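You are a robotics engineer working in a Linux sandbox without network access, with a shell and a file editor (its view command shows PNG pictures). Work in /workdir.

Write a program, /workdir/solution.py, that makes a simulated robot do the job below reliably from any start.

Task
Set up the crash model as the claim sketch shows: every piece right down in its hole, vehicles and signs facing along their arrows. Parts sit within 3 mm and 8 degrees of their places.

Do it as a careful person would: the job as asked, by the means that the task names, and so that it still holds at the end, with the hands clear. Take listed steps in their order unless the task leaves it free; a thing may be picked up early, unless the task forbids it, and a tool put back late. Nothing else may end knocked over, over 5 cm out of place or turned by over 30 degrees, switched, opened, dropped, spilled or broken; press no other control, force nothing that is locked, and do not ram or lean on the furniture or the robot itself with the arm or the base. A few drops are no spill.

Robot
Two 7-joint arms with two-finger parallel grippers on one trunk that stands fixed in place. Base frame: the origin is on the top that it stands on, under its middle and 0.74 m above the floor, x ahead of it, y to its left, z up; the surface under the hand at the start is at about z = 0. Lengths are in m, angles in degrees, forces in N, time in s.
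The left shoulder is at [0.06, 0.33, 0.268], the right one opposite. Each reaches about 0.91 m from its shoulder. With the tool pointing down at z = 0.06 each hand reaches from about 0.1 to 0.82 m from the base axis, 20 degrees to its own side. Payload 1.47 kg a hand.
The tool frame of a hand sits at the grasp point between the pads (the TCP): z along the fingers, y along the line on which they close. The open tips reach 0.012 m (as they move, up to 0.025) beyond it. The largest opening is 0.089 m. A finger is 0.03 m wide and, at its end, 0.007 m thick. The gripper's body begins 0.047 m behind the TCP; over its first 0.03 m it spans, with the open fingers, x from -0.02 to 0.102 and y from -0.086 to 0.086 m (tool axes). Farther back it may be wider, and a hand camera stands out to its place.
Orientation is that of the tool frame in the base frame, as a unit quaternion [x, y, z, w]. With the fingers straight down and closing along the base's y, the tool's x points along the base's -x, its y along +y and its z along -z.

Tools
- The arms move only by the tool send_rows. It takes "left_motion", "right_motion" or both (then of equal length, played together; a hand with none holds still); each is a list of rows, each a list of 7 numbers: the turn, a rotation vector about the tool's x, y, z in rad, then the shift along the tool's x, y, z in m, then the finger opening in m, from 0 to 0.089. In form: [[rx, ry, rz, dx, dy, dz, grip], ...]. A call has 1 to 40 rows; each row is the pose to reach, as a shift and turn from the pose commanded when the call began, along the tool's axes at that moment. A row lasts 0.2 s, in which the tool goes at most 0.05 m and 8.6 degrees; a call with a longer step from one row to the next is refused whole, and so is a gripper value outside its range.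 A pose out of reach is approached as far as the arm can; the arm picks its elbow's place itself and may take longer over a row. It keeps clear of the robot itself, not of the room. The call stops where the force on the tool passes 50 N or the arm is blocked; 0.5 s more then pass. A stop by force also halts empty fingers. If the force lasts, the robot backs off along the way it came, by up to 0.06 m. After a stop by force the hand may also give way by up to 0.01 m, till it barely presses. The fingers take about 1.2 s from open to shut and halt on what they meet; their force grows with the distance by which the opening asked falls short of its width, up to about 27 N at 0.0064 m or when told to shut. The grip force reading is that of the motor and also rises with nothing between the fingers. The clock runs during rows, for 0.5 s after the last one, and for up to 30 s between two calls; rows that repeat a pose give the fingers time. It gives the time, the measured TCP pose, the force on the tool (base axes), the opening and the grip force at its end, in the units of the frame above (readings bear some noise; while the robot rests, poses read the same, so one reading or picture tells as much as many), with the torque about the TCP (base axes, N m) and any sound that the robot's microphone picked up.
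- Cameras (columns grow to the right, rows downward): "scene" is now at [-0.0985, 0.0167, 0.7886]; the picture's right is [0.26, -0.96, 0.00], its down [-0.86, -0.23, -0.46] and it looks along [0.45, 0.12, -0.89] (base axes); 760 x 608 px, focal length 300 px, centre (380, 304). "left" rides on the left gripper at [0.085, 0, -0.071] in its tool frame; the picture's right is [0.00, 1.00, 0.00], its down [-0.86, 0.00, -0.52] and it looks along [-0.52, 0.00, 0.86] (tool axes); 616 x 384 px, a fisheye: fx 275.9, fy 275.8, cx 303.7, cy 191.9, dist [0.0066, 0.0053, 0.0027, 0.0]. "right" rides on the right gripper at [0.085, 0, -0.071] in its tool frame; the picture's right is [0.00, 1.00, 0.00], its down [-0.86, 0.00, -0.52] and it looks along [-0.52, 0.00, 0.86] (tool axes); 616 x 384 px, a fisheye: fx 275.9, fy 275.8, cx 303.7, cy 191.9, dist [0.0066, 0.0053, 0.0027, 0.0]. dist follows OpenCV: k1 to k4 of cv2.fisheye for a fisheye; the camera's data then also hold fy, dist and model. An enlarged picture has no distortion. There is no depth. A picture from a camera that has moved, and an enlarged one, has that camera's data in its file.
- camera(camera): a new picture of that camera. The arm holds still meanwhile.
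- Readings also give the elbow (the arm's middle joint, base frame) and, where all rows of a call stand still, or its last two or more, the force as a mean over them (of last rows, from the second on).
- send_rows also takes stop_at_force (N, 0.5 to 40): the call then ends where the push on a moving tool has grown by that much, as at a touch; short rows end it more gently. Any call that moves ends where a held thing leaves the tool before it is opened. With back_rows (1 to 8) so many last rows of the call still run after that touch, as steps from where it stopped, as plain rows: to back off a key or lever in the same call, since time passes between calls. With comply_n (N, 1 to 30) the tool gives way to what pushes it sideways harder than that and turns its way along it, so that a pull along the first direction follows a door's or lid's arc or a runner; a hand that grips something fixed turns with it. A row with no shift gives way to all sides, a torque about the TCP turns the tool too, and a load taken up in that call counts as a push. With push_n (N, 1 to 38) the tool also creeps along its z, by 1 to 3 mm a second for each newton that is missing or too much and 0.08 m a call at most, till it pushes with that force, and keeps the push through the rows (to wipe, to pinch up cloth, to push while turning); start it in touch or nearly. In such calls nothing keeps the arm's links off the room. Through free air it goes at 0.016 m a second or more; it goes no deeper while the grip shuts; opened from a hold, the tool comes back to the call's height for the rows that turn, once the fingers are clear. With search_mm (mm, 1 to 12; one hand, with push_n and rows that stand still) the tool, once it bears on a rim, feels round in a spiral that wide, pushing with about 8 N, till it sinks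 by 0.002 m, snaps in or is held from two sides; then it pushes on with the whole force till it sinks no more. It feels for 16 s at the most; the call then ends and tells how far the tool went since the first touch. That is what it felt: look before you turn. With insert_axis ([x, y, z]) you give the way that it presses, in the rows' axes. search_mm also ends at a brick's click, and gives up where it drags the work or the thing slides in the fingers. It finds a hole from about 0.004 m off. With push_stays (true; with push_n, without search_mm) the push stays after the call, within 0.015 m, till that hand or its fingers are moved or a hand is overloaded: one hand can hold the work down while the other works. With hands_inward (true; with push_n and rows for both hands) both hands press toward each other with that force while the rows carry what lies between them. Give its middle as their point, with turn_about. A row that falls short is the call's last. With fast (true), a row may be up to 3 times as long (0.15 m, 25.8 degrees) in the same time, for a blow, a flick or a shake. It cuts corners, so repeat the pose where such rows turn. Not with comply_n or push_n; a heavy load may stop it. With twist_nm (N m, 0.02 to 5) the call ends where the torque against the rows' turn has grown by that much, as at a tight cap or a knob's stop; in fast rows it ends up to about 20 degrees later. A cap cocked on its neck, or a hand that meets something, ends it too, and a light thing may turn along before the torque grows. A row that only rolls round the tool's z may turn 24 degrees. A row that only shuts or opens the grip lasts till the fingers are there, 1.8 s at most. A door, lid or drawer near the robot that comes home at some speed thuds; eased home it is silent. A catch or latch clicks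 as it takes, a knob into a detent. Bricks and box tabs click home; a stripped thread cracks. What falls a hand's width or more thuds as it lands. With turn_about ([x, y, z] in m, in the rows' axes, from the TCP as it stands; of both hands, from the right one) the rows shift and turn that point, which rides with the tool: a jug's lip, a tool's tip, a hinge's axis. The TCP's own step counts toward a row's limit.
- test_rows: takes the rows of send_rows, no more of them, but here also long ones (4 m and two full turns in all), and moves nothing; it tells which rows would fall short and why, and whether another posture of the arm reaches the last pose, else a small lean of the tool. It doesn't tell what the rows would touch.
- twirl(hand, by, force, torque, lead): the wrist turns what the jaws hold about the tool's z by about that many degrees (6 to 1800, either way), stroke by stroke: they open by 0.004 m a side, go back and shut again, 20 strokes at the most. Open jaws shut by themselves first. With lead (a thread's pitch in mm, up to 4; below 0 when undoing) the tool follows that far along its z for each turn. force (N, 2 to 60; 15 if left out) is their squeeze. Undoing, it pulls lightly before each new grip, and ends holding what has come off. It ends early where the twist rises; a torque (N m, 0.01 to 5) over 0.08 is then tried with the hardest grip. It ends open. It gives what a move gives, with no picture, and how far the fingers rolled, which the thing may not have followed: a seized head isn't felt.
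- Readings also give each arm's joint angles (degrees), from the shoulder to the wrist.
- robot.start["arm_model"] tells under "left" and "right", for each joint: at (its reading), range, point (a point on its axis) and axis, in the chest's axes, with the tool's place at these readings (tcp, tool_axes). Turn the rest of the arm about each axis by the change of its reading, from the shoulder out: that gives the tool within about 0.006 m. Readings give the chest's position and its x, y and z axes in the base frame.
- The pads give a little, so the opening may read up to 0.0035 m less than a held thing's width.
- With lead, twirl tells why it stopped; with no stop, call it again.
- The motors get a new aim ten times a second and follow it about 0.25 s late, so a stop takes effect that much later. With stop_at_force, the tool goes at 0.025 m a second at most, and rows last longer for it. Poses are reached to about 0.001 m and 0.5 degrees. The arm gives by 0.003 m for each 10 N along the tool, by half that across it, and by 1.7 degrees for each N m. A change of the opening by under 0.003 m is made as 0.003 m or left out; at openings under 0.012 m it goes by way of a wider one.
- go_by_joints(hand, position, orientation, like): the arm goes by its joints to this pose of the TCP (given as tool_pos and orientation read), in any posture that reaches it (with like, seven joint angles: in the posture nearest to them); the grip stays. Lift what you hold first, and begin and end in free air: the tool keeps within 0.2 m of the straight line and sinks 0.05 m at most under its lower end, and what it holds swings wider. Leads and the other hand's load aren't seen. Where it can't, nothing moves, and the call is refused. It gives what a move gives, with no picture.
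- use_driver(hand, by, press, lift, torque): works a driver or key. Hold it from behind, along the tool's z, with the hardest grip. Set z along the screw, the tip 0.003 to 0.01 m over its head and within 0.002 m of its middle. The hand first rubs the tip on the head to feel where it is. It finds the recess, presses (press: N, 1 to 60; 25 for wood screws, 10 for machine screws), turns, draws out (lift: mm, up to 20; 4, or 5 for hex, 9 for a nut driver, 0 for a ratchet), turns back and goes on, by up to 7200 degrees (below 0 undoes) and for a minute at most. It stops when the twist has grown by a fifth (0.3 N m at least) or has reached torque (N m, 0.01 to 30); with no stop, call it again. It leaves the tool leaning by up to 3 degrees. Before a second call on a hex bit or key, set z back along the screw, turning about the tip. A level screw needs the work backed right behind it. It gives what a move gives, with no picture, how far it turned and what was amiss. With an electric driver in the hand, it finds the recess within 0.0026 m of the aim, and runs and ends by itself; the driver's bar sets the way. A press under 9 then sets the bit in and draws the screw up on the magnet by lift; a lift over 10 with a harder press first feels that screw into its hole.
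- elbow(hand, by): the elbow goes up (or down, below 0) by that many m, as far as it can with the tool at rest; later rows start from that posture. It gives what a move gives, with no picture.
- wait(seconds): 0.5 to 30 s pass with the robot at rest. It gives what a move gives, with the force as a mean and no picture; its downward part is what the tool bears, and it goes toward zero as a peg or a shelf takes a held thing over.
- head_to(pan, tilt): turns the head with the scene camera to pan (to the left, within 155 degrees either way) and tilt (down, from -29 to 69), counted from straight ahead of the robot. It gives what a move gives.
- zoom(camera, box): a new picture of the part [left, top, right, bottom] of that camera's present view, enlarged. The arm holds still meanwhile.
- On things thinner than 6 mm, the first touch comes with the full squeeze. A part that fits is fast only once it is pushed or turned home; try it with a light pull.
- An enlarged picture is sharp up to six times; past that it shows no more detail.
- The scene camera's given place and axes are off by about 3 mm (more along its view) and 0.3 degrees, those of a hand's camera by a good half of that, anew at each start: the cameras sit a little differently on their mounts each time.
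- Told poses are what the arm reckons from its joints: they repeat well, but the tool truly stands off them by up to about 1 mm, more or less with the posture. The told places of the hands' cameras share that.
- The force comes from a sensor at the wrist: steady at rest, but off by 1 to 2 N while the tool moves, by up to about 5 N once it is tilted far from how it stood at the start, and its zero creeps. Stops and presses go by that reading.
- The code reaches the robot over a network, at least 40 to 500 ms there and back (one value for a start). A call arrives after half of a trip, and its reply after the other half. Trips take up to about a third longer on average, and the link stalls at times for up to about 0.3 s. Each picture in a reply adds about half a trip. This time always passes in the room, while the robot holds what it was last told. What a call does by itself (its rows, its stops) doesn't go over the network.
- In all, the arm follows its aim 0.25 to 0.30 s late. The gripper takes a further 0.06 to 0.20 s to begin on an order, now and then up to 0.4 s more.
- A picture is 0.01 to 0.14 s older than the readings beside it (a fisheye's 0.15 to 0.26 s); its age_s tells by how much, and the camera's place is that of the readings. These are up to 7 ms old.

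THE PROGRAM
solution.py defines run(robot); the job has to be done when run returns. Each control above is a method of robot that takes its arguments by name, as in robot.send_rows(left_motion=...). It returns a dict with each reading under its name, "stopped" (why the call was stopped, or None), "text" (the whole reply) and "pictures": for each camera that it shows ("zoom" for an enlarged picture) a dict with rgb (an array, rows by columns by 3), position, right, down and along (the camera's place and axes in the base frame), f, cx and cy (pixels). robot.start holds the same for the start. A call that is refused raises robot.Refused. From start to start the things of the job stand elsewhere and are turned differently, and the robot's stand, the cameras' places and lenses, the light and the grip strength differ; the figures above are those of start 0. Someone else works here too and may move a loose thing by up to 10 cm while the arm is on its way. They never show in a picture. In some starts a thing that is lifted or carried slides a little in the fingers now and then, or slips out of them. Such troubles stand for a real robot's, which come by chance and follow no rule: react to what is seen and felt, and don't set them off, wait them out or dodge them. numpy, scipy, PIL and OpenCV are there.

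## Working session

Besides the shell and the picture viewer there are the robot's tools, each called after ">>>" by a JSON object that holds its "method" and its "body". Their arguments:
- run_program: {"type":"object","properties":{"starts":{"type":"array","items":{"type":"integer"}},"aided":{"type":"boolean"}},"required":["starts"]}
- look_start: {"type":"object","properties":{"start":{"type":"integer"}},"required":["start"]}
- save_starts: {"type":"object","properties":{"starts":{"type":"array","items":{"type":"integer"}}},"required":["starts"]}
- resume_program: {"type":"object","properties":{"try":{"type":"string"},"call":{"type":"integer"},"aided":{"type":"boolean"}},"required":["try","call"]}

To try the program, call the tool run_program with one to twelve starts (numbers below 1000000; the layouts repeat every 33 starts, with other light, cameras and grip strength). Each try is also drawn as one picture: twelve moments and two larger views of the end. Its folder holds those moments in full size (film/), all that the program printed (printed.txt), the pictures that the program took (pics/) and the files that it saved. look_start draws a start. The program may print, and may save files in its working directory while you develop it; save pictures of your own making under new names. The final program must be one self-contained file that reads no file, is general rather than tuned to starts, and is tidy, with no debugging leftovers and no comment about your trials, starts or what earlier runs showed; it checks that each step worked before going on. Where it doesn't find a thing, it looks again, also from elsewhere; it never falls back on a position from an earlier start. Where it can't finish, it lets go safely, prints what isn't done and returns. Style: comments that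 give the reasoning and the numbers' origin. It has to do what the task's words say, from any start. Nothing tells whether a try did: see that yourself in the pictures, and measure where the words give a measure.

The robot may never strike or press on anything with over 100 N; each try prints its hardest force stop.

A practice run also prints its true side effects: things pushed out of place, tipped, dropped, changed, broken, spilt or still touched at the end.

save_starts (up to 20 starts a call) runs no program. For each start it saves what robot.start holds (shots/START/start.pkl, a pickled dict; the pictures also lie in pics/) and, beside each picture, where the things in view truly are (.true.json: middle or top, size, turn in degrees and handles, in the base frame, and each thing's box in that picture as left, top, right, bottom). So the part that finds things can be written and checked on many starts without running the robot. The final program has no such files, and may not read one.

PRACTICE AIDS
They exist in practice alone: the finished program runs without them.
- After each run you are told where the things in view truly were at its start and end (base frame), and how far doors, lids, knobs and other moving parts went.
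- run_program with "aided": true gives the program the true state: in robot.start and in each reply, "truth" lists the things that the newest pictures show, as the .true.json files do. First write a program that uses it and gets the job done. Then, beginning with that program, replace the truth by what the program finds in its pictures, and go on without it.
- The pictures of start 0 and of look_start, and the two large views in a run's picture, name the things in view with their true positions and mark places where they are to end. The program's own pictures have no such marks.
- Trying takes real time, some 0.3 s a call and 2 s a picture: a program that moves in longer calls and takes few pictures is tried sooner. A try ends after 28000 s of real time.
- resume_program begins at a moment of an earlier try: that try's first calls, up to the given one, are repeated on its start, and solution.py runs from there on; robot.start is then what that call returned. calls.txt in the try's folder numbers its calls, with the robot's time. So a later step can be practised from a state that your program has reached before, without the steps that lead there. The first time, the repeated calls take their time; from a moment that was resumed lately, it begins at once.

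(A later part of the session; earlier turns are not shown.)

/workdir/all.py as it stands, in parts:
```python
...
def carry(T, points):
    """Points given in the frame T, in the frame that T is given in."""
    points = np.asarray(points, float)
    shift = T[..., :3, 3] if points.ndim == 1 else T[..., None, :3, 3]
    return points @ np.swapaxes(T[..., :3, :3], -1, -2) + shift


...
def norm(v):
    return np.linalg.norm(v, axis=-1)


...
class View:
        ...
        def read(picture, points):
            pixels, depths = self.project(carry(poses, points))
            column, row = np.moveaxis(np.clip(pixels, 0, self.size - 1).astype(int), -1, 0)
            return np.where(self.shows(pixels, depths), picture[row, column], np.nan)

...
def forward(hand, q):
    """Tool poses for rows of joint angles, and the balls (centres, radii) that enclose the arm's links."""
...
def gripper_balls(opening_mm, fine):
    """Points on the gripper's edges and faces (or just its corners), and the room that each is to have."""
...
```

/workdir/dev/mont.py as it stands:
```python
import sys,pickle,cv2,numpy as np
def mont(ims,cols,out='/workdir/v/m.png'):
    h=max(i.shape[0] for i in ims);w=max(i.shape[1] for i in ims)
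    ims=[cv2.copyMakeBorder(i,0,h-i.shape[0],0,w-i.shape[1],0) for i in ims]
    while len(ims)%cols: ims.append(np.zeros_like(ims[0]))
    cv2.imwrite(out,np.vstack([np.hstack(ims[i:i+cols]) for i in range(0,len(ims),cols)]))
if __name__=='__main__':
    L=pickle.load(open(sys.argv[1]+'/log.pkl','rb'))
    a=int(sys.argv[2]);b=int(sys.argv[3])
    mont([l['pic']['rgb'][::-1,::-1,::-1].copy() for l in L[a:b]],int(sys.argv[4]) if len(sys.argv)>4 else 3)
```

View /workdir/runs/020_start30/film.png

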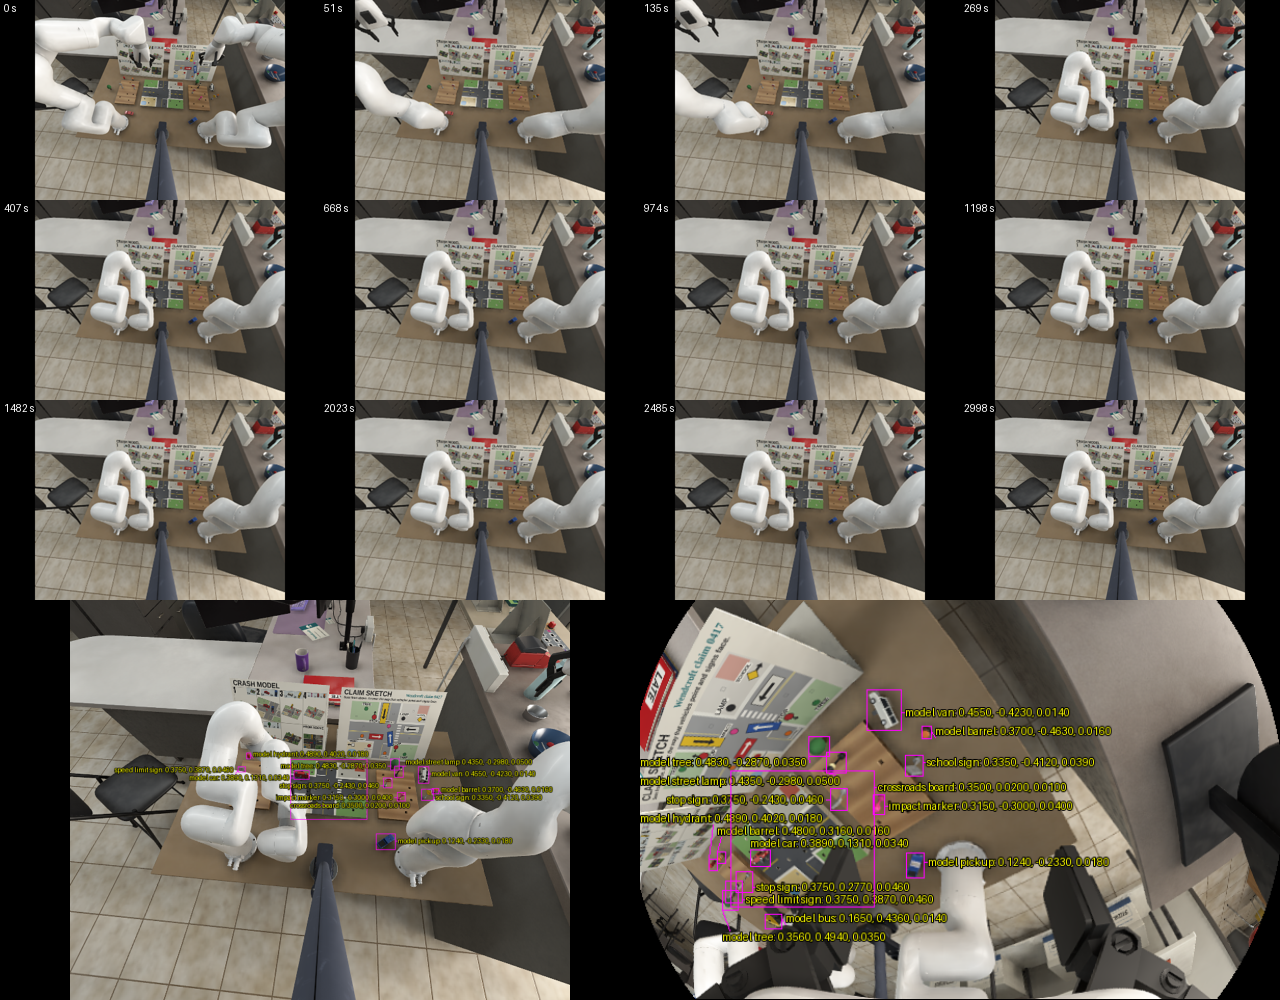

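```bash
cd /workdir && sed -n 159,290p runs/020_start30/log.txt | grep -v "picture\|refit\|truth\|rival" | cut -c1-260; sed -n 1,400p runs/020_start30/calls.txt | awk -F'[ :]' '$1>=60' | cut -c1-200 | sed -n 30,110p
```

```text
[82] MOVE car up 1.00 right w68 tip [ 0.  2. 16.] lean 60/60 cost 12.9 -> hole t=165
[82]   test of 22 + 2 right hand would fall short: row 24 (row 24: the arm would meet the robot's body; short by 0.037 m and 0.0 degrees; no clear posture reaches the last pose from here; it does with the tool turned by [6
[82]   test of 22 + 2 right hand would fall short: row 24 (row 24: the arm would meet the robot's body; short by 0.037 m and 0.0 degrees; no clear posture reaches the last pose from here; it does with the tool turned by [6
[82]   test of 25 + 2 right hand would fall short: row 27 (row 27: the arm would meet the robot's body; short by 0.037 m and 0.0 degrees; no clear posture reaches the last pose from here; it does with the tool turned by [6
[82]   unwound [-10. -32.  -2. 143.  -5.  69. -99.]
[82]   test of 21 + 2 right hand would fall short: row 23 (row 23: the arm would meet the robot's body; short by 0.024 m and 0.0 degrees; no clear posture reaches the last pose from here; it does with the tool turned by [6
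[82]   test of 22 + 2 right hand would fall short: row 24 (row 24: the arm would meet the robot's body; short by 0.024 m and 0.0 degrees; no clear posture reaches the last pose from here; it does with the tool turned by [6
[82]   test of 22 + 2 right hand would fall short: row 24 (row 24: the arm would meet the robot's body; short by 0.024 m and 0.0 degrees; no clear posture reaches the last pose from here; it does with the tool turned by [6
[82]   no way
[83]   replan car up 1.00 left w68 tip [ 0.  2. 16.] lean 60/60 cost 14.7 -> hole
[83]   posture off [-7. -0.  6.  0.  1. -0. -1.] links 100 mm
[83]   posture off [ 61. -25. -59.   1.  23.  -4. -28.] links 25 mm
[83]   examined car as car 0.88 [141.6 275.4  16.8] moved 1.9 up 1.00 gap 0.7 plain
[83]     trued 0.88 -> 0.87 [-0.07  0.08 -0.08]
[84]   replan car up 1.00 left w68 tip [ 0. -1. 15.] lean 60/60 cost 13.7 -> hole
[84]   gripped True gap 67.9 of 68.0 off [ 1.31 -0.12  1.12]
[84]     searched: 0.13 -> 0.49
[84]   in hand: share 0.13 moved [ 0.7  -0.13 -0.02] [ 0.13 -0.2  -0.4 ]
[84]   put car up 1.00 left w68 tip [ 0. -2. 17.] lean 60/60 cost 4.0 -> hole
[84]   posture off [ -33.  -40.   10.    4. -178.  102.  147.] links 37 mm
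[84]     searched: 0.37 -> 0.51
[84]   in hand: share 0.37 moved [ 0.29  0.01 -0.41] [ 0.02  0.07 -0.51]
[85]     searched: 0.33 -> 0.44
[85]   in hand: share 0.33 moved [0.42 0.14 2.52] [-0.12 -1.43 -0.01]
[85]   stopped: send_rows stopped in row 1 (left hand): the force on the tool changed by as much as was asked; the commanded pose now lies on the row's line, as far along as the tool got
[85]   missed by 6.1 mm 0.8 deg [  27.    1.   31.  165. -113.   55.  165.]
[85]   pushed: left 17.1 drift [-0.45 -0.4  -0.5 ] [-0.68 -1.6   0.26] force [0.1, 0.4, 5.9]
[85]     eased [-0.3  1.7  0.4] [0.4, 0.5, 0.9]
[85]   bearings left [0.  1.1 1. ] 0.4 deg
[85]     searched: 0.34 -> 0.47
[85]   in hand: share 0.34 moved [ 0.26  0.02 -0.07] [ 0.06 -0.74  0.12]
[85]   stopped: send_rows stopped in row 1 (left hand): the force on the tool changed by as much as was asked; the commanded pose now lies on the row's line, as far along as the tool got
[85]   missed by 5.0 mm 0.5 deg [  27.    2.   32.  165. -114.   57.  166.]
[85]   pushed: left 16.9 drift [ 0.83 -0.26  0.04] [-0.29 -1.08  0.49] force [-1.3, 1.4, 7.1]
[85]     eased [-1.2  1.   0.7] [0.3, 0.6, 0.3]
[85]   bearings left [-1.1  0.8  0.9] 0.3 deg
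[85]     searched: 0.35 -> 0.89
[85]   in hand: share 0.89 moved [ 6.24  0.32 -7.52] [ -0.64 -42.91  -0.36]
[85]   stopped: send_rows stopped in row 4 (left hand): the force on the tool passed its limit at 50 N (the readings are from after the stop); the commanded pose is now the measured one
[85]   missed by 13.1 mm 27.0 deg [  20.   29.   46.  164. -116.   98.  174.]
[85]   stopped: send_rows stopped in row 5 (left hand): the force on the tool passed its limit at 50 N (the readings are from after the stop); the commanded pose is now the measured one
[85]   pushed: left 8.9 drift [-0.15 -0.23 -1.83] [-0.18  0.97 -0.14] force [1.7, -0.1, 0.2]
[85]     eased [ 0.  -0.1  2.7] [0.7, 0.5, 0.7]
[85]   bearings left [0.2 0.  2.9] 0.6 deg
[85]   stopped: send_rows stopped in row 3 (left hand): the force on the tool passed its limit at 50 N (the readings are from after the stop); the commanded pose is now the measured one
[85]   missed by 17.2 mm 18.0 deg [  13.   46.   51.  163. -122.  124.  174.]
[85] SETBACK Setback("the car won't go in") 
[85]   stopped: send_rows stopped in row 6 (left hand): the force on the tool changed by as much as was asked; the commanded pose now lies on the row's line, as far along as the tool got
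[85]   missed by 54.6 mm 0.1 deg [  14.   45.   51.  163. -121.  123.  174.]
[85]   test of 40 + 0 left hand would fall short: row ..5 (row 2: the arm would meet the robot's body; short by 0.031 m and 0.0 degrees; another posture of the arm reaches the last pose)
[85]   test of 40 + 0 left hand would fall short: row ..9 (row 2: the arm would meet the robot's body; short by 0.035 m and 0.0 degrees; another posture of the arm reaches the last pose)
[85]   test of 40 + 0 left hand would fall short: row ..8 (row 2: the arm would meet the robot's body; short by 0.033 m and 0.0 degrees; another posture of the arm reaches the last pose)
[85]   missed by 75.2 mm 0.1 deg [   6.   66.   73.  168. -113.  150.  169.]
[85]   unwound [   6.   66.   73.  168. -113.  150.  169.]
[85]   test of 40 + 0 left hand would fall short: row ..4 (row 1: the arm would meet the robot's body; short by 0.042 m and 0.0 degrees; another posture of the arm reaches the last pose)
[85]   test of 40 + 0 left hand would fall short: row ..8 (row 1: the arm would meet the robot's body; short by 0.04 m and 0.0 degrees; another posture of the arm reaches the last pose)
[85]   test of 40 + 0 left hand would fall short: row ..7 (row 1: the arm would meet the robot's body; short by 0.036 m and 0.0 degrees; another posture of the arm reaches the last pose)
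[90] MOVE pickup up 1.00 left w74 tip [ 0. -6.  8.] lean -30/-30 cost 8.5 -> OWN t=264
[90]   test of 38 + 2 left hand would fall short: row ..5 (row 1: the arm would meet the robot's body; short by 0.036 m and 0.0 degrees; another posture of the arm reaches the last pose)
[90]   test of 32 + 2 left hand would fall short: row ..4 (row 1: the arm would meet the robot's body; short by 0.037 m and 0.0 degrees; another posture of the arm reaches the last pose)
[90]   test of 38 + 2 left hand would fall short: row ..6 (row 1: the arm would meet the robot's body; short by 0.036 m and 0.0 degrees; another posture of the arm reaches the last pose)
[90]   missed by 117.9 mm 0.2 deg [   6.   66.   74.  168. -113.  150.  169.]
[90]   unwound [   6.   66.   74.  168. -112.  150.  170.]
[90]   test of 38 + 2 left hand would fall short: row ..5 (row 1: the arm would meet the robot's body; short by 0.038 m and 0.0 degrees; another posture of the arm reaches the last pose)
[90]   test of 32 + 2 left hand would fall short: row ..5 (row 1: the arm would meet the robot's body; short by 0.038 m and 0.0 degrees; another posture of the arm reaches the last pose)
[90]   test of 38 + 2 left hand would fall short: row ..6 (row 1: the arm would meet the robot's body; short by 0.037 m and 0.0 degrees; another posture of the arm reaches the last pose)
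[90]   no way
[90]   replan pickup up 1.00 left w74 tip [  0. -12.  12.] lean 50/50 cost 10.6 -> OWN
[90]   test of 38 + 2 left hand would fall short: row ..40 (row 1: the arm would meet the robot's body; short by 0.038 m and 0.0 degrees; another posture of the arm reaches the last pose)
[90]   test of 38 + 2 left hand would fall short: row ..8 (row 1: the arm would meet the robot's body; short by 0.038 m and 0.0 degrees; another posture of the arm reaches the last pose)
[90]   test of 38 + 2 left hand would fall short: row ..40 (row 1: the arm would meet the robot's body; short by 0.039 m and 0.0 degrees; another posture of the arm reaches the last pose)
[90]   no way
[90]   replan pickup up 1.00 right w74 tip [  0. -12.  12.] lean 50/50 cost 13.1 -> OWN
[90]   test of 40 + 0 left hand would fall short: row ..3 (row 1: the arm would meet the robot's body; short by 0.036 m and 0.0 degrees; another posture of the arm reaches the last pose)
[90]   test of 40 + 0 left hand would fall short: row ..7 (row 1: the arm would meet the robot's body; short by 0.042 m and 0.0 degrees; another posture of the arm reaches the last pose)
[90]   test of 40 + 0 left hand would fall short: row ..7 (row 1: the arm would meet the robot's body; short by 0.038 m and 0.0 degrees; another posture of the arm reaches the last pose)
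[90]   no way
[91]   replan pickup up 1.00 right w74 tip [  0. -12.  12.] lean 50/50 cost 13.1 -> OWN
[91]   test of 40 + 0 left hand would fall short: row ..3 (row 1: the arm would meet the robot's body; short by 0.036 m and 0.0 degrees; another posture of the arm reaches the last pose)
[91]   test of 40 + 0 left hand would fall short: row ..7 (row 1: the arm would meet the robot's body; short by 0.042 m and 0.0 degrees; another posture of the arm reaches the last pose)
[91]   test of 40 + 0 left hand would fall short: row ..7 (row 1: the arm would meet the robot's body; short by 0.038 m and 0.0 degrees; another posture of the arm reaches the last pose)
[91]   no way
[91]   replan pickup up 1.00 right w74 tip [  0. -12.  12.] lean 50/50 cost 13.1 -> OWN
[91]   test of 40 + 0 left hand would fall short: row ..3 (row 1: the arm would meet the robot's body; short by 0.036 m and 0.0 degrees; another posture of the arm reaches the last pose)
[91]   test of 40 + 0 left hand would fall short: row ..7 (row 1: the arm would meet the robot's body; short by 0.042 m and 0.0 degrees; another posture of the arm reaches the last pose)
[91]   test of 40 + 0 left hand would fall short: row ..7 (row 1: the arm would meet the robot's body; short by 0.038 m and 0.0 degrees; another posture of the arm reaches the last pose)
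[91]   no way
[91]   replan pickup up 1.00 right w74 tip [  0. -12.  12.] lean 50/50 cost 13.1 -> OWN
[91]   test of 40 + 0 left hand would fall short: row ..3 (row 1: the arm would meet the robot's body; short by 0.036 m and 0.0 degrees; another posture of the arm reaches the last pose)
[91]   test of 40 + 0 left hand would fall short: row ..7 (row 1: the arm would meet the robot's body; short by 0.042 m and 0.0 degrees; another posture of the arm reaches the last pose)
[91]   test of 40 + 0 left hand would fall short: row ..7 (row 1: the arm would meet the robot's body; short by 0.038 m and 0.0 degrees; another posture of the arm reaches the last pose)
[91]   no way
[92]   replan pickup up 1.00 right w74 tip [  0. -12.  12.] lean 50/50 cost 13.1 -> OWN
[92]   test of 40 + 0 left hand would fall short: row ..3 (row 1: the arm would meet the robot's body; short by 0.036 m and 0.0 degrees; another posture of the arm reaches the last pose)
[92]   test of 40 + 0 left hand would fall short: row ..7 (row 1: the arm would meet the robot's body; short by 0.042 m and 0.0 degrees; another posture of the arm reaches the last pose)
[92]   test of 40 + 0 left hand would fall short: row ..7 (row 1: the arm would meet the robot's body; short by 0.038 m and 0.0 degrees; another posture of the arm reaches the last pose)
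[92]   no way
[92]   replan pickup up 1.00 right w74 tip [  0. -12.  12.] lean 50/50 cost 13.1 -> OWN
[92]   test of 40 + 0 left hand would fall short: row ..3 (row 1: the arm would meet the robot's body; short by 0.036 m and 0.0 degrees; another posture of the arm reaches the last pose)
[92]   test of 40 + 0 left hand would fall short: row ..7 (row 1: the arm would meet the robot's body; short by 0.042 m and 0.0 degrees; another posture of the arm reaches the last pose)
[92]   test of 40 + 0 left hand would fall short: row ..7 (row 1: the arm would meet the robot's body; short by 0.038 m and 0.0 degrees; another posture of the arm reaches the last pose)
[92]   no way
[92]   replan pickup up 1.00 right w74 tip [  0. -12.  12.] lean 50/50 cost 13.1 -> OWN
[92] SETBACK Setback('there is no grip on the pickup') 
[92]   test of 40 + 0 left hand would fall short: row ..3 (row 1: the arm would meet the robot's body; short by 0.036 m and 0.0 degrees; another posture of the arm reaches the last pose)
[92]   test of 40 + 0 left hand would fall short: row ..7 (row 1: the arm would meet the robot's body; short by 0.042 m and 0.0 degrees; another posture of the arm reaches the last pose)
[92]   test of 40 + 0 left hand would fall short: row ..7 (row 1: the arm would meet the robot's body; short by 0.038 m and 0.0 degrees; another posture of the arm reaches the last pose)
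[93] MOVE pickup up 1.00 right w74 tip [  0. -12.  12.] lean 50/50 cost 13.6 -> OWN t=272
[93]   test of 40 + 0 left hand would fall short: row ..3 (row 1: the arm would meet the robot's body; short by 0.036 m and 0.0 degrees; another posture of the arm reaches the last pose)
[93]   test of 40 + 0 left hand would fall short: row ..7 (row 1: the arm would meet the robot's body; short by 0.042 m and 0.0 degrees; another posture of the arm reaches the last pose)
[93]   test of 40 + 0 left hand would fall short: row ..7 (row 1: the arm would meet the robot's body; short by 0.038 m and 0.0 degrees; another posture of the arm reaches the last pose)
[93]   no way
[93]   replan pickup up 1.00 right w74 tip [  0. -12.  12.] lean 50/50 cost 13.6 -> OWN
[93]   test of 40 + 0 left hand would fall short: row ..3 (row 1: the arm would meet the robot's body; short by 0.036 m and 0.0 degrees; another posture of the arm reaches the last pose)
[93]   test of 40 + 0 left hand would fall short: row ..7 (row 1: the arm would meet the robot's body; short by 0.042 m and 0.0 degrees; another posture of the arm reaches the last pose)
89 170.7 s test_rows
90 175.2 s send_rows
91 177.1 s go_by_joints
92 177.3 s test_rows
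93 177.5 s test_rows
94 177.7 s test_rows
95 178.5 s test_rows
96 182.9 s send_rows
97 183.1 s test_rows
98 187.4 s send_rows
99 192.1 s send_rows
100 193.3 s wait
101 193.5 s zoom
102 195.4 s send_rows
103 198.3 s send_rows
104 200.5 s send_rows
105 201.8 s send_rows
106 203.0 s send_rows
107 204.2 s wait
108 204.4 s zoom
109 205.1 s test_rows
110 208.8 s send_rows
111 214.1 s send_rows
112 215.3 s wait
113 215.5 s zoom
114 216.8 s send_rows
115 219.9 s send_rows
116 221.1 s wait
117 221.3 s zoom
118 223.0 s send_rows
119 225.8 s send_rows
120 226.7 s send_rows
121 228.0 s wait
122 229.7 s send_rows
123 230.9 s send_rows
124 232.1 s wait
125 232.3 s zoom
126 233.9 s send_rows
127 236.7 s send_rows
128 237.7 s send_rows
129 238.9 s wait
130 240.7 s send_rows
131 242.0 s send_rows
132 243.3 s wait
133 243.5 s zoom
134 245.3 s send_rows
135 246.8 s send_rows
136 247.8 s send_rows
137 249.0 s wait
138 250.8 s send_rows
139 252.1 s send_rows
140 253.2 s send_rows
141 256.0 s send_rows
142 257.1 s send_rows
143 259.6 s send_rows
144 259.9 s test_rows
145 260.1 s test_rows
146 260.3 s test_rows
147 262.9 s send_rows
148 263.9 s go_by_joints
149 264.1 s test_rows
150 264.4 s test_rows
151 264.6 s test_rows
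152 269.0 s test_rows
153 269.2 s test_rows
154 269.4 s test_rows
155 271.0 s send_rows
156 272.0 s go_by_joints
157 272.2 s test_rows
158 272.4 s test_rows
159 272.6 s test_rows
160 273.1 s test_rows
161 273.3 s test_rows
162 273.7 s test_rows
163 274.2 s test_rows
164 274.4 s test_rows
165 274.6 s test_rows
166 275.1 s test_rows
167 275.3 s test_rows
168 275.5 s test_rows
169 275.9 s test_rows
```

```bash
cd /workdir && cat dev/plib.py; grep -n "no plan\|MOVE\|picture" runs/020_start4/log.txt | awk '/no plan|MOVE/{print last; print} {last=$0}' | head -12 | cut -c1-200; sed -n '/MOVE car up 0.93 right w57/,/MOVE van/p' runs/020_start4/log.txt | grep -v "refit\|rival\|bearings\|still there" | cut -c1-250 | head -120
```

```text
exec(open('/workdir/dev/t16.py').read().split("if __name__")[0])
W=pickle.load(open('runs/012_start1/world.pkl','rb'))
def at(run,n):
    rig,v=restore(run,n); w=rig.world; w.places=[Place(w.board,T,k) for h,T,k in W['places']]
    for p in w.pieces:
        for pl in w.places:
            if p.T is not None and pl.kind==p.kind and norm((p.T-pl.T)[:3,3])<0.003: p.place=pl
    for h,(k,held) in v.d['held'].items():
        if k:
            a=rig.arms[h]; p=min((p for p in w.pieces if p.kind==k),key=lambda p:norm((p.T-a.tool@held)[:3,3])); a.hold(p,held); a.grip=0
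    return rig,v
lean=lambda T:np.degrees(np.arccos(-T[2,2]))*(-1 if T[2,0]<0 else 1)
243:[99]   picture 72 left t=258
246:[103] no plan for car
246:[103] no plan for car
247:[107] MOVE pickup up 0.93 right w24 tip [-8.  0. 21.] lean -15/-20 cost 3.9 -> OWN t=258
274:[109]   picture 77 right t=304
278:[109] no plan for car
278:[109] no plan for car
279:[115] MOVE car up 0.93 right w57 tip [-5.  7. 10.] lean -30/-30 cost 10.6 -> ROUGH t=304
370:[156]   picture 120 left t=402
373:[156] no plan for car
373:[156] no plan for car
374:[168] MOVE car up 0.93 right w60 tip [ 7. -3. 16.] lean -30/-30 cost 13.9 -> ROUGH t=402
[115] MOVE car up 0.93 right w57 tip [-5.  7. 10.] lean -30/-30 cost 10.6 -> ROUGH t=304
[115]   test of 8 + 2 right hand would fall short: row 10 (row 10: the arm would meet the robot's body; short by 0.035 m and 0.0 degrees; no clear posture reaches the last pose from here; it does with the tool turned by [1
[115]   test of 13 + 2 right hand would fall short: row 15 (row 15: the arm would meet the robot's body; short by 0.035 m and 0.0 degrees; no clear posture reaches the last pose from here; it does with the tool turned by [1
[115]   test of 10 + 2 right hand would fall short: row 12 (row 12: the arm would meet the robot's body; short by 0.035 m and 0.0 degrees; no clear posture reaches the last pose from here; it does with the tool turned by [1
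[115]   no way
[126]   replan car up 0.93 right w60 tip [ 7. -3. 16.] lean -30/-30 cost 12.7 -> ROUGH
[127]   posture off [-16.   2.  19.   1. -14.  -4.   8.] links 100 mm
[127]   picture 78 right t=326
[127]   examined car as car 0.85 [168.5 307.4  15.5] moved 1.7 up 0.93 gap -0.8 plain
[127]       truth: err [ 1.5 -1.6 -0.5] yaw 0 tilt 22/22 z 0.016
[136]   replan car up 0.93 right w60 tip [ 7. -3. 16.] lean -30/-30 cost 11.4 -> ROUGH
[136]   stopped: send_rows stopped in row 1 (right hand): the held thing left the tool; the commanded pose is now the measured one
[136]   missed by 17.3 mm 1.8 deg [52. 43. 24. 96. 21. 34. 92.]
[136]   gripped True gap 0.0 of 60.0 off [13.51  2.2  10.51]
[136] SETBACK Setback("the car didn't come between the pads") 
[136]   posture off [ 11.  -0. -10.   0.  -1.   0.   1.] links 100 mm
[137]   picture 79 scene t=354
[137]   picture 80 scene t=354
[137]   picture 81 scene t=354
[137]   picture 82 scene t=354
[137]   picture 83 scene t=354
[137]   picture 84 scene t=354
[137]   picture 85 scene t=354
[137]   picture 86 scene t=354
[137]   picture 87 scene t=354
[137]   picture 88 scene t=354
[137]   picture 89 scene t=354
[137]   picture 90 scene t=354
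[138]   picture 91 scene t=354
[142]   found van scene 0.93 [211. 349.  36.] up 0.81
[143]   posture off [ 4. -0. -4.  0. -2. -0.  2.] links 88 mm
[143]   picture 92 left t=367
[143]   examined van as van 0.00 [210.6 349.3  36.5] moved 0.3 up 0.81 gap 0.0 plain
[143]   posture off [10. -0. -9. -0. -1.  0.  1.] links 100 mm
[143]   picture 93 scene t=371
[143]   picture 94 scene t=371
[143]   picture 95 scene t=371
[143]   picture 96 scene t=371
[143]   picture 97 scene t=371
[143]   picture 98 scene t=371
[143]   picture 99 scene t=371
[143]   picture 100 scene t=371
[144]   picture 101 scene t=371
[144]   picture 102 scene t=371
[144]   picture 103 scene t=371
[144]   picture 104 scene t=371
[144]   picture 105 scene t=371
[149]   found van scene 0.96 [221. 361.  36.] up 0.82
[149]   posture off [ 12.  -1. -11.   0.  -7.  -1.   7.] links 78 mm
[149]   picture 106 left t=384
[149]   examined van as van 0.00 [219.8 359.5  35.4] moved 1.6 up 0.81 gap 0.0 plain
[150]   posture off [ 9. -0. -8. -0. -1.  0.  1.] links 100 mm
[150]   picture 107 scene t=388
[150]   picture 108 scene t=388
[150]   picture 109 scene t=388
[150]   picture 110 scene t=388
[150]   picture 111 scene t=388
[150]   picture 112 scene t=388
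[150]   picture 113 scene t=388
[150]   picture 114 scene t=388
[150]   picture 115 scene t=388
[150]   picture 116 scene t=388
[151]   picture 117 scene t=388
[151]   picture 118 scene t=388
[151]   picture 119 scene t=388
[155]   found van scene 0.91 [223. 366.  55.] up 0.01
[155]   posture off [-8. -0.  7.  0.  4. -1. -5.] links 69 mm
[156]   picture 120 left t=402
[156]   examined van as van 0.00 [223.5 365.8  55.1] moved 0.2 up -0.00 gap 0.0 plain
[156] no plan for car
[168] MOVE car up 0.93 right w60 tip [ 7. -3. 16.] lean -30/-30 cost 13.9 -> ROUGH t=402
[168]   posture off [ 9. -0. -7. -0. -1.  0.  1.] links 100 mm
[168]   posture off [-14.   2.  17.   1. -13.  -4.   7.] links 100 mm
[168]   picture 121 right t=426
[169]   examined car as car 0.88 [156.9 306.6  15.2] moved 11.6 up 0.93 gap -0.8 plain
[169]       truth: err [ 1.9 -2.4 -0.8] yaw 0 tilt 21/21 z 0.016
[179]   replan car up 0.93 right w51 tip [-5.  7. 12.] lean 50/50 cost 11.5 -> ROUGH
[179]   posture off [-21.  15.  47.   2. -45.  -5.  19.] links 58 mm
[179]   picture 122 right t=446
[179]   examined car as car 0.84 [153.5 308.5  16.1] moved 4.0 up 0.93 gap 0.1 plain
[179]       truth: err [-1.5 -0.5  0.1] yaw -0 tilt 21/21 z 0.016
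[190]   replan car up 0.93 right w51 tip [-5.  7. 12.] lean 50/50 cost 11.5 -> ROUGH
[190]   gripped True gap 26.8 of 51.0 off [-0.06 -0.26  0.04]
[190]   missed by 15.0 mm 0.3 deg [ 34.  78.  60.  68. -11.  66. -99.]
[190]   missed by 13.2 mm 0.2 deg [ 34.  78.  60.  68. -11.  66. -99.]
[190]   missed by 30.0 mm 0.0 deg [ 34.  78.  60.  68. -11.  66. -99.]
[190]   picture 123 right t=469
[191]     searched: 0.17 -> 0.21
[191]   in hand: share 0.17 moved [ 1.12  0.02 -0.  ] [ 0.42 -1.57 -0.6 ]
[191]       truth: err [-2.8 -2.7 -0.2] yaw 30 tilt 23/21 z 0.017
[191]   put car up 0.92 right w27 tip [-7.  8. 12.] lean 50/50 cost 1.8 -> ROUGH
[191]   test of 29 + 2 right hand would fall short: row 1 (row 1: the arm would meet the robot's body; short by 0.043 m and 0.0 degrees; another posture of the arm reaches the last pose)
[191]   test of 38 + 2 right hand would fall short: row 1 (row 1: the arm would meet the robot's body; short by 0.043 m and 0.0 degrees; another posture of the arm reaches the last pose)
[191]   test of 38 + 2 right hand would fall short: row 1 (row 1: the arm would meet the robot's body; short by 0.045 m and 1.0 degrees; another posture of the arm reaches the last pose)
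[191]   missed by 120.0 mm 0.0 deg [ 34.  78.  60.  68. -11.  66. -99.]
[191]   stopped: go_by_joints stopped (right hand): the arm was blocked (arm near the robot's body); the commanded pose is now the measured one
[191]   unwound [ 34.  78.  60.  68. -11.  66. -99.]
[191]   test of 29 + 2 right hand would fall short: row 1 (row 1: the arm would meet the robot's body; short by 0.043 m and 0.0 degrees; another posture of the arm reaches the last pose)
[191]   test of 38 + 2 right hand would fall short: row 1 (row 1: the arm would meet the robot's body; short by 0.043 m and 0.0 degrees; another posture of the arm reaches the last pose)
[191]   test of 38 + 2 right hand would fall short: row 1 (row 1: the arm would meet the robot's body; short by 0.045 m and 1.0 degrees; another posture of the arm reaches the last pose)
[191]   no way
[191]   put car up 0.92 right w27 tip [-7.  8. 12.] lean 50/50 cost 3.3 -> ROUGH
[191]   test of 37 + 2 right hand would fall short: row ..2 (row 1: the arm would meet the robot's body; short by 0.042 m and 0.0 degrees; another posture of the arm reaches the last pose)
[191]   test of 38 + 2 right hand would fall short: row 1 (row 1: the arm would meet the robot's body; short by 0.042 m and 0.0 degrees; another posture of the arm reaches the last pose)
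[191]   test of 38 + 2 right hand would fall short: row 1 (row 1: the arm would meet the robot's body; short by 0.042 m and 0.0 degrees; another posture of the arm reaches the last pose)
[191]   missed by 120.0 mm 0.0 deg [ 34.  78.  60.  68. -11.  66. -99.]
[191]   stopped: go_by_joints stopped (right hand): the arm was blocked (arm near the robot's body); the commanded pose is now the measured one
[191]   unwound [ 34.  78.  60.  68. -11.  66. -99.]
[191]   test of 37 + 2 right hand would fall short: row ..2 (row 1: the arm would meet the robot's body; short by 0.043 m and 0.0 degrees; another posture of the arm reaches the last pose)
[191]   test of 38 + 2 right hand would fall short: row 1 (row 1: the arm would meet the robot's body; short by 0.043 m and 0.0 degrees; another posture of the arm reaches the last pose)
[191]   test of 38 + 2 right hand would fall short: row 1 (row 1: the arm would meet the robot's body; short by 0.043 m and 0.0 degrees; another posture of the arm reaches the last pose)
[191]   no way
[191]   put car up 0.92 right w27 tip [-7.  8. 12.] lean 50/50 cost 1.7 -> ROUGH
[192]   test of 30 + 2 right hand would fall short: row ..2 (row 1: the arm would meet the robot's body; short by 0.043 m and 0.0 degrees; another posture of the arm reaches the last pose)
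[192]   test of 38 + 2 right hand would fall short: row 1 (row 1: the arm would meet the robot's body; short by 0.043 m and 0.0 degrees; another posture of the arm reaches the last pose)
[192]   test of 38 + 2 right hand would fall short: row 1 (row 1: the arm would meet the robot's body; short by 0.045 m and 0.0 degrees; another posture of the arm reaches the last pose)
[192]   missed by 120.0 mm 0.0 deg [ 34.  78.  60.  68. -11.  66. -99.]
[192]   stopped: go_by_joints stopped (right hand): the arm was blocked (arm near the robot's body); the commanded pose is now the measured one
[192]   unwound [ 34.  78.  60.  68. -11.  66. -99.]
[192]   test of 30 + 2 right hand would fall short: row ..2 (row 1: the arm would meet the robot's body; short by 0.042 m and 0.0 degrees; another posture of the arm reaches the last pose)
```

```bash
cd /workdir && cat runs/018_start4/solution.py | tail -70; ls runs/018_start4; head -c 2500 runs/018_start4/printed.txt; ls dev
```

```text
        arm.line(backed(arm.aim, STANDOFF), step=0.02)


import pickle as _pickle, time as _time  #dbg
np.set_printoptions(precision=2, suppress=True, linewidth=170)  #dbg
_N = [0]  #dbg
def log(*a):  #dbg
    with open("log.txt", "a") as f: print("[%.0f]" % _time.process_time(), *a, file=f)  #dbg
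def keep(rig, view, picture):  #dbg
    _N[0] += 1  #dbg
    w = rig.world  #dbg
    things = [(t.kind, t.T, t.measured) for t in [w.board, *w.holders, w.sketch, w.leaflet, *w.pieces]]  #dbg
    st = {k: v for k, v in rig.state.items() if k not in ("pictures", "text", "arm_model")}  #dbg
    pic = dict(picture, rgb=cv2.imencode(".png", picture["rgb"])[1])  #dbg
    held = {h: (a.load.kind if a.load else None, a.held) for h, a in rig.arms.items()}  #dbg
    _pickle.dump(dict(pic=pic, camera=view.camera, name=view.name, gain=rig.gains[view.name], things=things, middle=w.middle, state=st, held=held), open("v%03d.pkl" % _N[0], "wb"))  #dbg
    log("  picture", _N[0], view.name, "t=%.0f" % rig.state["time_s"])  #dbg
_NAMES={'model car':'car','model pickup':'pickup','model van':'van','model bus':'bus','impact marker':'marker','model hydrant':'hydrant','model barrel':'barrel','stop sign':'stop sign','speed limit sign':'speed sign','school sign':'school sign','model tree':'tree','model street lamp':'lamp'}  #dbg
def compare(rig, piece):  #dbg
    ts = [t for t in rig.state.get("truth") or [] if _NAMES.get(t["name"]) == piece.kind]  #dbg
    if ts:  #dbg
        t = min(ts, key=lambda t: norm(piece.centre - t["centre"])); m = 90 if is_round(piece.kind) else 360  #dbg
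        log("      truth: err", ((piece.centre - t["centre"]) / MM).round(1), "yaw %.0f" % ((yaw_of(piece.T) / DEG + 90 * (piece.kind in SIGNS) - t["yaw"] + m / 2) % m - m / 2), "tilt %.0f/%d" % (np.arccos(min(piece.T[2, 2], 1)) / DEG, t["tilt"]), "z", t["centre"][2])  #dbg
def describe(p):  #dbg
    lean = lambda T: np.degrees(np.arccos(min(1, -T[2, 2]))) * (-1 if T[2, 0] < 0 else 1)  #dbg
    tip = carry(p.grip, Z * fingertip(p.width)) / MM  #dbg
    return '%s up %.2f %s w%.0f tip %s lean %.0f/%.0f cost %.1f -> %s' % (p.piece.kind, p.piece.T[2, 2], p.arm.hand, p.width / MM, tip.round(0), lean(p.piece.T @ p.grip), lean(p.place.T @ p.grip), p.cost, 'OWN' if p.place.kind else 'hole' if p.place.slab else 'flat %s' % p.place.T[2, :3].round(1))  #dbg

def run(robot):
    import json
    job = Job(robot)
    rig = job.rig
    for arm in rig.arms.values():
        arm.line(shifted(arm.aim, np.array([-0.05, 0, 0.12])))
    job.survey.park()
    rig.rest()
    out = []
    cases = []
    for hand, centre, phis in (("left", (0.06, 0.33), (-90, -45, 0, 45, 90)), ("right", (0.06, 0.33), (-135, -90, -45, 0)), ("left", (0, 0), (0, 45, 90))):
        for phi in phis:
            for lean, delta in [(0, 0)] + list(product((25, 45, 65), (-90, -45, 0, 45, 90))):
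                for roll in (0, 90, 180, 270):
                    cases.append((hand, centre, phi, lean, delta, roll, 0.036))
                    if delta == 0 and phi == 0:
                        cases.append((hand, centre, phi, lean, delta, roll, 0.085))
    for hand, centre, phi, lean, delta, roll, grip in cases:
        arm = rig.arms[hand]
        arm.grip = grip
        out_dir = turn(Z * phi * DEG) @ X
        R = turn(Z * (phi + delta) * DEG) @ turn(Y * lean * DEG) @ np.diag([1, -1, -1]) @ turn(Z * roll * DEG)
        radii = np.arange(0.21, 0.05, -0.006)
        line = [pose(R, np.array([*centre, 0.025]) + r * out_dir) for r in radii]
        T = shifted(line[0], Z * 0.12)
        q, _ = arm.posture(line[0], [])
        q, _ = arm.posture(T, []) if q is not None else (None, 0)
        if q is None:
            continue
        way = next((w for w in arm.routes(q) if w is not None), None)
        if way is None:
            continue
        sparse = way[np.linspace(len(way) - 1, 0, 40 - len(line)).astype(int)[::-1]]
        try:
            text = rig.call("test_rows", **arm.rows([*sparse, *line]))["text"]
        except Setback as e:
            text = "REFUSED " + str(e)
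        out.append(dict(case=(hand, centre, phi, lean, delta, roll, grip), text=text, n=len(sparse)))
        if len(out) % 50 == 0:
            json.dump(out, open("probe.json", "w"))
    json.dump(out, open("probe.json", "w"))
    print(len(out), "of", len(cases))
calls.txt
film
film.png
log.txt
pics
printed.txt
probe.json
solution.py
529 of 816
build.py
cal.py
cmp.py
dbg.py
e1.py
e2.py
e3.py
e4.py
e5.py
ed.py
fits.pkl
kin0.py
lg.sh
lib.py
metric.py
mkworlds.py
mock.py
mont.py
plib.py
probe_body.py
show.py
simplan.py
sum.sh
t1.py
t10.py
t11.py
t12.py
t13.py
t14.py
t15.py
t16.py
t17.py
t18.py
t19.py
t2.py
t20.py
t21.py
t22.py
t23.py
t24.py
t25.py
t26.py
t27.py
t28.py
t29.py
t3.py
t30.py
t31.py
t4.py
t40.py
t41.py
t42.py
t43.py
t44.py
t45.py
t46.py
t47.py
t5.py
t6.py
t7.py
t8.py
t9.py
```

```bash
cd /workdir && cat dev/probe_body.py | head -50; for f in 41 42 43; do echo "--- t$f"; cat dev/t$f.py; done; python - <<'E'
import json
o=json.load(open('runs/018_start4/probe.json'))
for k in (0,5,100,300): print(o[k]['case'],o[k]['n'],o[k]['text'][:600])
E
tail -2 runs/018_start4/calls.txt; python - <<'E'
import pickle
s=pickle.load(open('/workdir/shots/0/start.pkl','rb')); print(s.keys()); print(s['arm_model'].keys() if isinstance(s['arm_model'],dict) else s['arm_model']); print(s['arm_model']['left'])
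E
```

```text
def run(robot):
    import json
    job = Job(robot)
    rig = job.rig
    for arm in rig.arms.values():
        arm.line(shifted(arm.aim, np.array([-0.05, 0, 0.12])))
    job.survey.park()
    rig.rest()
    out = []
    cases = []
    for hand, centre, phis in (("left", (0.06, 0.33), (-90, -45, 0, 45, 90)), ("right", (0.06, 0.33), (-135, -90, -45, 0)), ("left", (0, 0), (0, 45, 90))):
        for phi in phis:
            for lean, delta in [(0, 0)] + list(product((25, 45, 65), (-90, -45, 0, 45, 90))):
                for roll in (0, 90, 180, 270):
                    cases.append((hand, centre, phi, lean, delta, roll, 0.036))
                    if delta == 0 and phi == 0:
                        cases.append((hand, centre, phi, lean, delta, roll, 0.085))
    for hand, centre, phi, lean, delta, roll, grip in cases:
        arm = rig.arms[hand]
        arm.grip = grip
        out_dir = turn(Z * phi * DEG) @ X
        R = turn(Z * (phi + delta) * DEG) @ turn(Y * lean * DEG) @ np.diag([1, -1, -1]) @ turn(Z * roll * DEG)
        radii = np.arange(0.21, 0.05, -0.006)
        line = [pose(R, np.array([*centre, 0.025]) + r * out_dir) for r in radii]
        T = shifted(line[0], Z * 0.12)
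        q, _ = arm.posture(line[0], [])
        q, _ = arm.posture(T, []) if q is not None else (None, 0)
        if q is None:
            continue
        way = next((w for w in arm.routes(q) if w is not None), None)
        if way is None:
            continue
        sparse = way[np.linspace(len(way) - 1, 0, 40 - len(line)).astype(int)[::-1]]
        try:
            text = rig.call("test_rows", **arm.rows([*sparse, *line]))["text"]
        except Setback as e:
            text = "REFUSED " + str(e)
        out.append(dict(case=(hand, centre, phi, lean, delta, roll, grip), text=text, n=len(sparse)))
        if len(out) % 50 == 0:
            json.dump(out, open("probe.json", "w"))
    json.dump(out, open("probe.json", "w"))
    print(len(out), "of", len(cases))
--- t41
import json,re,collections,numpy as np
D=json.load(open('runs/018_start4/probe.json'))
print(D[0]['text'][:400]); 
radii=np.arange(0.21,0.05,-0.006)
tab=collections.defaultdict(dict)
for d in D:
    hand,c,phi,lean,delta,roll,grip=d['case']; t=d['text']
    m=re.search(r'\(row (\d+): ([^;]*); short by ([\d.]+) m and ([\d.]+)',t)
    if not m: s='  ok' if 'REFUSED' not in t else ' ref'
    else:
        k=int(m.group(1))-1-d['n']; why=m.group(2); w='B' if 'body' in why else 'A' if 'other arm' in why else 'S' if 'itself' in why else 'r' if 'reach' in why else 'j' if 'joint' in why else '?'
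        if w=='?': print(why)
        s=' --'+w if k<0 else '%3d%s'%(round(1000*(radii[k]+float(m.group(3)))),w)
    tab[(hand,tuple(c),phi,grip)][(lean,delta,roll)]=s
for k,v in tab.items():
    print(k)
    for lean in (0,25,45,65):
        if any(kk[0]==lean for kk in v): print('  %2d'%lean,' | '.join(' '.join(v.get((lean,dl,r),'   .') for r in (0,90,180,270)) for dl in (-90,-45,0,45,90)))
--- t42
exec(open('/workdir/dev/lib.py').read())
import re
D=json.load(open('runs/018_start4/probe.json'))
radii=np.arange(0.21,0.05,-0.006)
pts,room=gripper_balls(89,True)
rows=[]
for d in D:
    hand,c,phi,lean,delta,roll,grip=d['case']; t=d['text']
    m=re.search(r'\(row (\d+): ([^;]*); short by ([\d.]+) m and ([\d.]+)',t)
    if not m or 'body' not in m.group(2) or grip>0.05: continue
    k=int(m.group(1))-1-d['n']
    if k<1: continue
    r=radii[k]+float(m.group(3))
    R=turn(Z*(phi+delta)*DEG)@turn(Y*lean*DEG)@np.diag([1,-1,-1])@turn(Z*roll*DEG)
    T=pose(R,np.array([*c,0.025])+r*(turn(Z*phi*DEG)@X))
    P=carry(T,pts)
    ds=np.array([b.distance(np.float32(P.T)) for b in TRUNK_BLOCKS]); b,i=np.unravel_index(ds.argmin(),ds.shape)
    rows.append((hand[0],c[0],phi,lean,delta,roll,round(r*1000),round(ds.min()*1000),b,(pts[i]*1000).round(),round(P[i,2]*1000),float(m.group(4))))
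import collections
for key in sorted(set((r[0],r[1],r[2]) for r in rows)):
    print(key,[r[7] for r in rows if r[:3]==key])
for r in rows:
    if r[:3] in (('l',0.06,0),('l',0,0)): print(r)
--- t43
exec(open('/workdir/dev/lib.py').read())
import re
from scipy.optimize import least_squares
D=json.load(open('runs/018_start4/probe.json'))
radii=np.arange(0.21,0.05,-0.006)
pts,room=gripper_balls(89,False)
Ps=[];cs=[]
for d in D:
    hand,c,phi,lean,delta,roll,grip=d['case']; t=d['text']
    m=re.search(r'\(row (\d+): ([^;]*); short by ([\d.]+) m and ([\d.]+)',t)
    if not m or 'body' not in m.group(2) or grip>0.05 or c[0]==0: continue
    k=int(m.group(1))-1-d['n']
    if k<1: continue
    r=radii[k]+float(m.group(3))
    R=turn(Z*(phi+delta)*DEG)@turn(Y*lean*DEG)@np.diag([1,-1,-1])@turn(Z*roll*DEG)
    Ps.append(carry(pose(R,np.array([*c,0.025])+r*(turn(Z*phi*DEG)@X)),pts)); cs.append(d['case'])
Ps=np.array(Ps); print(Ps.shape)
def res(p):
    x,hx,hy,disc=p
    b=Block(pose(position=(x,0.33,0.1)),(hx,hy,0.2),min(disc,hx,hy))
    return clearance([b],Ps,0.0,0.1)/MM
for p0 in ([0.07,0.074,0.074,0.074],[0.06,0.084,0.073,0.06]):
    print(np.percentile(res(p0),[0,5,25,50,75,95,100]).round(1))
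r=least_squares(lambda p:res(p*MM),[60,84,73,60],loss='soft_l1',diff_step=0.01); print(r.x); e=res(r.x*MM); print(np.percentile(e,[0,5,25,50,75,95,100]).round(1))
for c,x in zip(cs,e):
    if abs(x)>4: print(c[0],c[2:6],round(x,1),end='; ')
print()
for n in range(33):
    out=[]
    for t in truth(n):
        if t['name'] in NAMES:
            c=np.array(t['centre']); d=np.hypot(c[0]-0.07,abs(c[1])-0.33); dm=np.hypot(c[0],c[1])
            if d<0.125: out.append('%s %.0f@%.0f%s tilt%s yaw%s'%(NAMES[t['name']],d*1000,np.degrees(np.arctan2(abs(c[1])-0.33,c[0]-0.07)),'LR'[int(c[1]<0)],t['tilt'],t['yaw']))
            if dm<0.11: out.append('%s mast %.0f'%(NAMES[t['name']],dm*1000))
    print(n,len([t for t in truth(n) if t['name'] in NAMES]),out)
['left', [0.06, 0.33], -90, 25, -45, 0, 0.036] 13 left hand would fall short: row 13, 14, 15, 16, 17, 18, 19, 20, 31, 32, 33, 34, 35, 36, 37, 38, 39, 40 (row 13: the arm would meet the robot's body; short by 0.025 m and 8.0 degrees; no clear posture reaches the last pose from here)
['left', [0.06, 0.33], -90, 25, 0, 90, 0.036] 13 left hand would fall short: row 9, 10, 11, 12, 13, 14, 15, 16, 17, 18, 19, 20, 21, 22, 23, 24, 25, 26, 27, 28, 29, 30, 31, 32, 33, 34, 35, 36, 37, 38, 39, 40 (row 9: the arm would meet the other arm; short by 0.132 m and 21.0 degrees; no clear posture reaches the last pose from here)
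['left', [0.06, 0.33], 0, 25, -90, 270, 0.036] 13 left hand would fall short: row 27, 28, 29, 30, 31, 32, 33, 34, 35, 36, 37, 38, 39, 40 (row 27: the arm would meet the robot's body; short by 0.006 m and 0.0 degrees; no clear posture reaches the last pose from here)
['right', [0.06, 0.33], -90, 25, 0, 90, 0.036] 13 right hand would fall short: row 30, 31, 32, 33, 34, 35, 36, 37, 38, 39, 40 (row 30: the arm would meet the robot's body; short by 0.008 m and 0.0 degrees; no clear posture reaches the last pose from here)
537 104.3 s test_rows
538 104.5 s test_rows
dict_keys(['stopped', 'text', 'time_s', 'left_tool_pos', 'left_orientation', 'left_contact_force', 'left_wrist_torque', 'left_finger_gap', 'left_grip_force', 'left_joint angles', 'left_elbow', 'right_tool_pos', 'right_orientation', 'right_contact_force', 'right_wrist_torque', 'right_finger_gap', 'right_grip_force', 'right_joint angles', 'right_elbow', 'chest position', 'chest axes', 'head pan, tilt', 'pictures', 'arm_model'])
dict_keys(['left', 'right'])
{'at': [77.46, -33.71, -53.78, 129.0, -27.74, 74.4, -143.19], 'range': [[-175.0, 175.0], [-116.0, 118.0], [-175.0, 175.0], [-3.0, 181.0], [-175.0, 175.0], [-95.0, 178.0], [-175.0, 175.0]], 'point': [[0.06, 0.33, 0.0], [0.06, 0.33, 0.0], [0.0247, 0.4887, 0.2438], [0.0716, 0.4727, 0.261], [0.372, 0.2926, 0.235], [0.372, 0.2926, 0.235], [0.4328, 0.247, 0.1381]], 'axis': [[0.0, 0.0, -1.0], [0.9762, 0.2171, 0.0], [0.1205, -0.5417, -0.8319], [0.4312, 0.7834, -0.4477], [-0.7707, 0.5778, 0.2687], [0.6, 0.8, 0.0007], [-0.0006, -0.0004, 1.0]], 'slides': [False, False, False, False, False, False, False], 'tcp': [0.4329, 0.2471, -0.0117], 'tool_axes': [[-1.0, 0.001, -0.0006], [0.001, 1.0, 0.0004], [0.0006, 0.0004, -1.0]]}
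```

```bash
cd /workdir && cat > dev/t48.py <<'E'
exec(open('/workdir/dev/lib.py').read())
pts,room=gripper_balls(89,False)
for hand,q in (('right',[34,78,60,68,-11,66,-99]),('left',[6,66,73,168,-113,150,169]),('left',[14,45,51,163,-121,123,174])):
    T,b=forward(hand,np.radians(q)); print(hand,T.round(3))
    for nm,c in (('ped',(0.06,0.33)),('mast',(0,0))):
        print(nm,'links r,z:',[(int(norm(p[:2]-c)*1000),int(p[2]*1000)) for p in b[3:]])
    P=carry(T,pts); r=norm(P[:,:2]-(0.06,0.33)); k=np.argsort(r)[:60:6]
    print('gripper',[(int(r[i]*1000),int(P[i,2]*1000),(pts[i]*1000).round().tolist()) for i in k])
E
python dev/t48.py; grep -n "go_by_joints" runs/020_start30/calls.txt | head -4; cat runs/020_start30/printed.txt | head -5
```

```text
right [[-0.627  0.171 -0.76   0.157]
 [ 0.114  0.985  0.127  0.308]
 [ 0.77  -0.007 -0.638  0.037]
 [ 0.     0.     0.     1.   ]]
ped links r,z: [(507, 303), (494, 317), (455, 298), (418, 279), (382, 261), (349, 242), (319, 223), (292, 203), (307, 208), (280, 186), (253, 164), (226, 141)]
mast links r,z: [(305, 303), (352, 317), (341, 298), (337, 279), (340, 261), (348, 242), (362, 223), (383, 203), (454, 208), (436, 186), (418, 164), (402, 141)]
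gripper [(86, 156, [102.0, 22.0, -65.0]), (94, 38, [12.0, 52.0, 12.0]), (99, 38, [12.0, -52.0, 12.0]), (107, 18, [-14.0, 44.0, 11.0]), (110, 18, [-14.0, 52.0, 11.0]), (112, 163, [90.0, -15.0, -90.0]), (115, 28, [-8.0, 58.0, 2.0]), (120, 65, [15.0, 52.0, -27.0]), (123, 64, [14.0, 59.0, -27.0]), (125, 62, [8.0, 48.0, -31.0])]
left [[ 0.044  0.019  0.999  0.284]
 [-0.011 -1.     0.02   0.131]
 [ 0.999 -0.012 -0.044  0.119]
 [ 0.     0.     0.     1.   ]]
ped links r,z: [(278, 373), (293, 341), (260, 318), (231, 295), (208, 273), (192, 250), (186, 227), (190, 204), (209, 130), (203, 128), (203, 127), (210, 125)]
mast links r,z: [(412, 373), (352, 341), (312, 318), (272, 295), (234, 273), (199, 250), (169, 227), (145, 204), (126, 130), (135, 128), (152, 127), (174, 125)]
gripper [(179, 119, [-6.0, -38.0, -150.0]), (188, 115, [-7.0, -82.0, -75.0]), (189, 157, [33.0, -50.0, -110.0]), (193, 115, [-7.0, -86.0, -65.0]), (197, 129, [7.0, -73.0, -71.0]), (208, 87, [-38.0, -6.0, -150.0]), (209, 162, [38.0, -6.0, -150.0]), (212, 116, [-7.0, -32.0, -92.0]), (215, 128, [7.0, -76.0, -46.0]), (219, 87, [-38.0, 6.0, -150.0])]
left [[ 0.051  0.014  0.999  0.35 ]
 [-0.008 -1.     0.014  0.133]
 [ 0.999 -0.009 -0.05   0.071]
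 [ 0.     0.     0.     1.   ]]
ped links r,z: [(234, 451), (279, 402), (259, 362), (241, 321), (225, 281), (213, 241), (204, 201), (199, 158), (202, 84), (207, 82), (219, 80), (235, 79)]
mast links r,z: [(360, 451), (327, 402), (300, 362), (273, 321), (247, 281), (221, 241), (197, 201), (173, 158), (151, 84), (173, 82), (198, 80), (226, 79)]
gripper [(213, 72, [-6.0, -38.0, -150.0]), (228, 44, [-34.0, -17.0, -150.0]), (243, 68, [-7.0, -82.0, -75.0]), (244, 107, [30.0, -15.0, -130.0]), (247, 40, [-38.0, 6.0, -150.0]), (250, 81, [7.0, -86.0, -65.0]), (254, 67, [-7.0, -82.0, -62.0]), (258, 81, [7.0, -77.0, -62.0]), (264, 166, [90.0, -15.0, -105.0]), (267, 81, [8.0, -76.0, -52.0])]
91:91 177.1 s go_by_joints
148:148 263.9 s go_by_joints
156:156 272.0 s go_by_joints
Not in place: car, pickup, van, bus, marker, hydrant, barrel, barrel, stop sign, stop sign, speed sign, school sign, tree, tree, lamp
```

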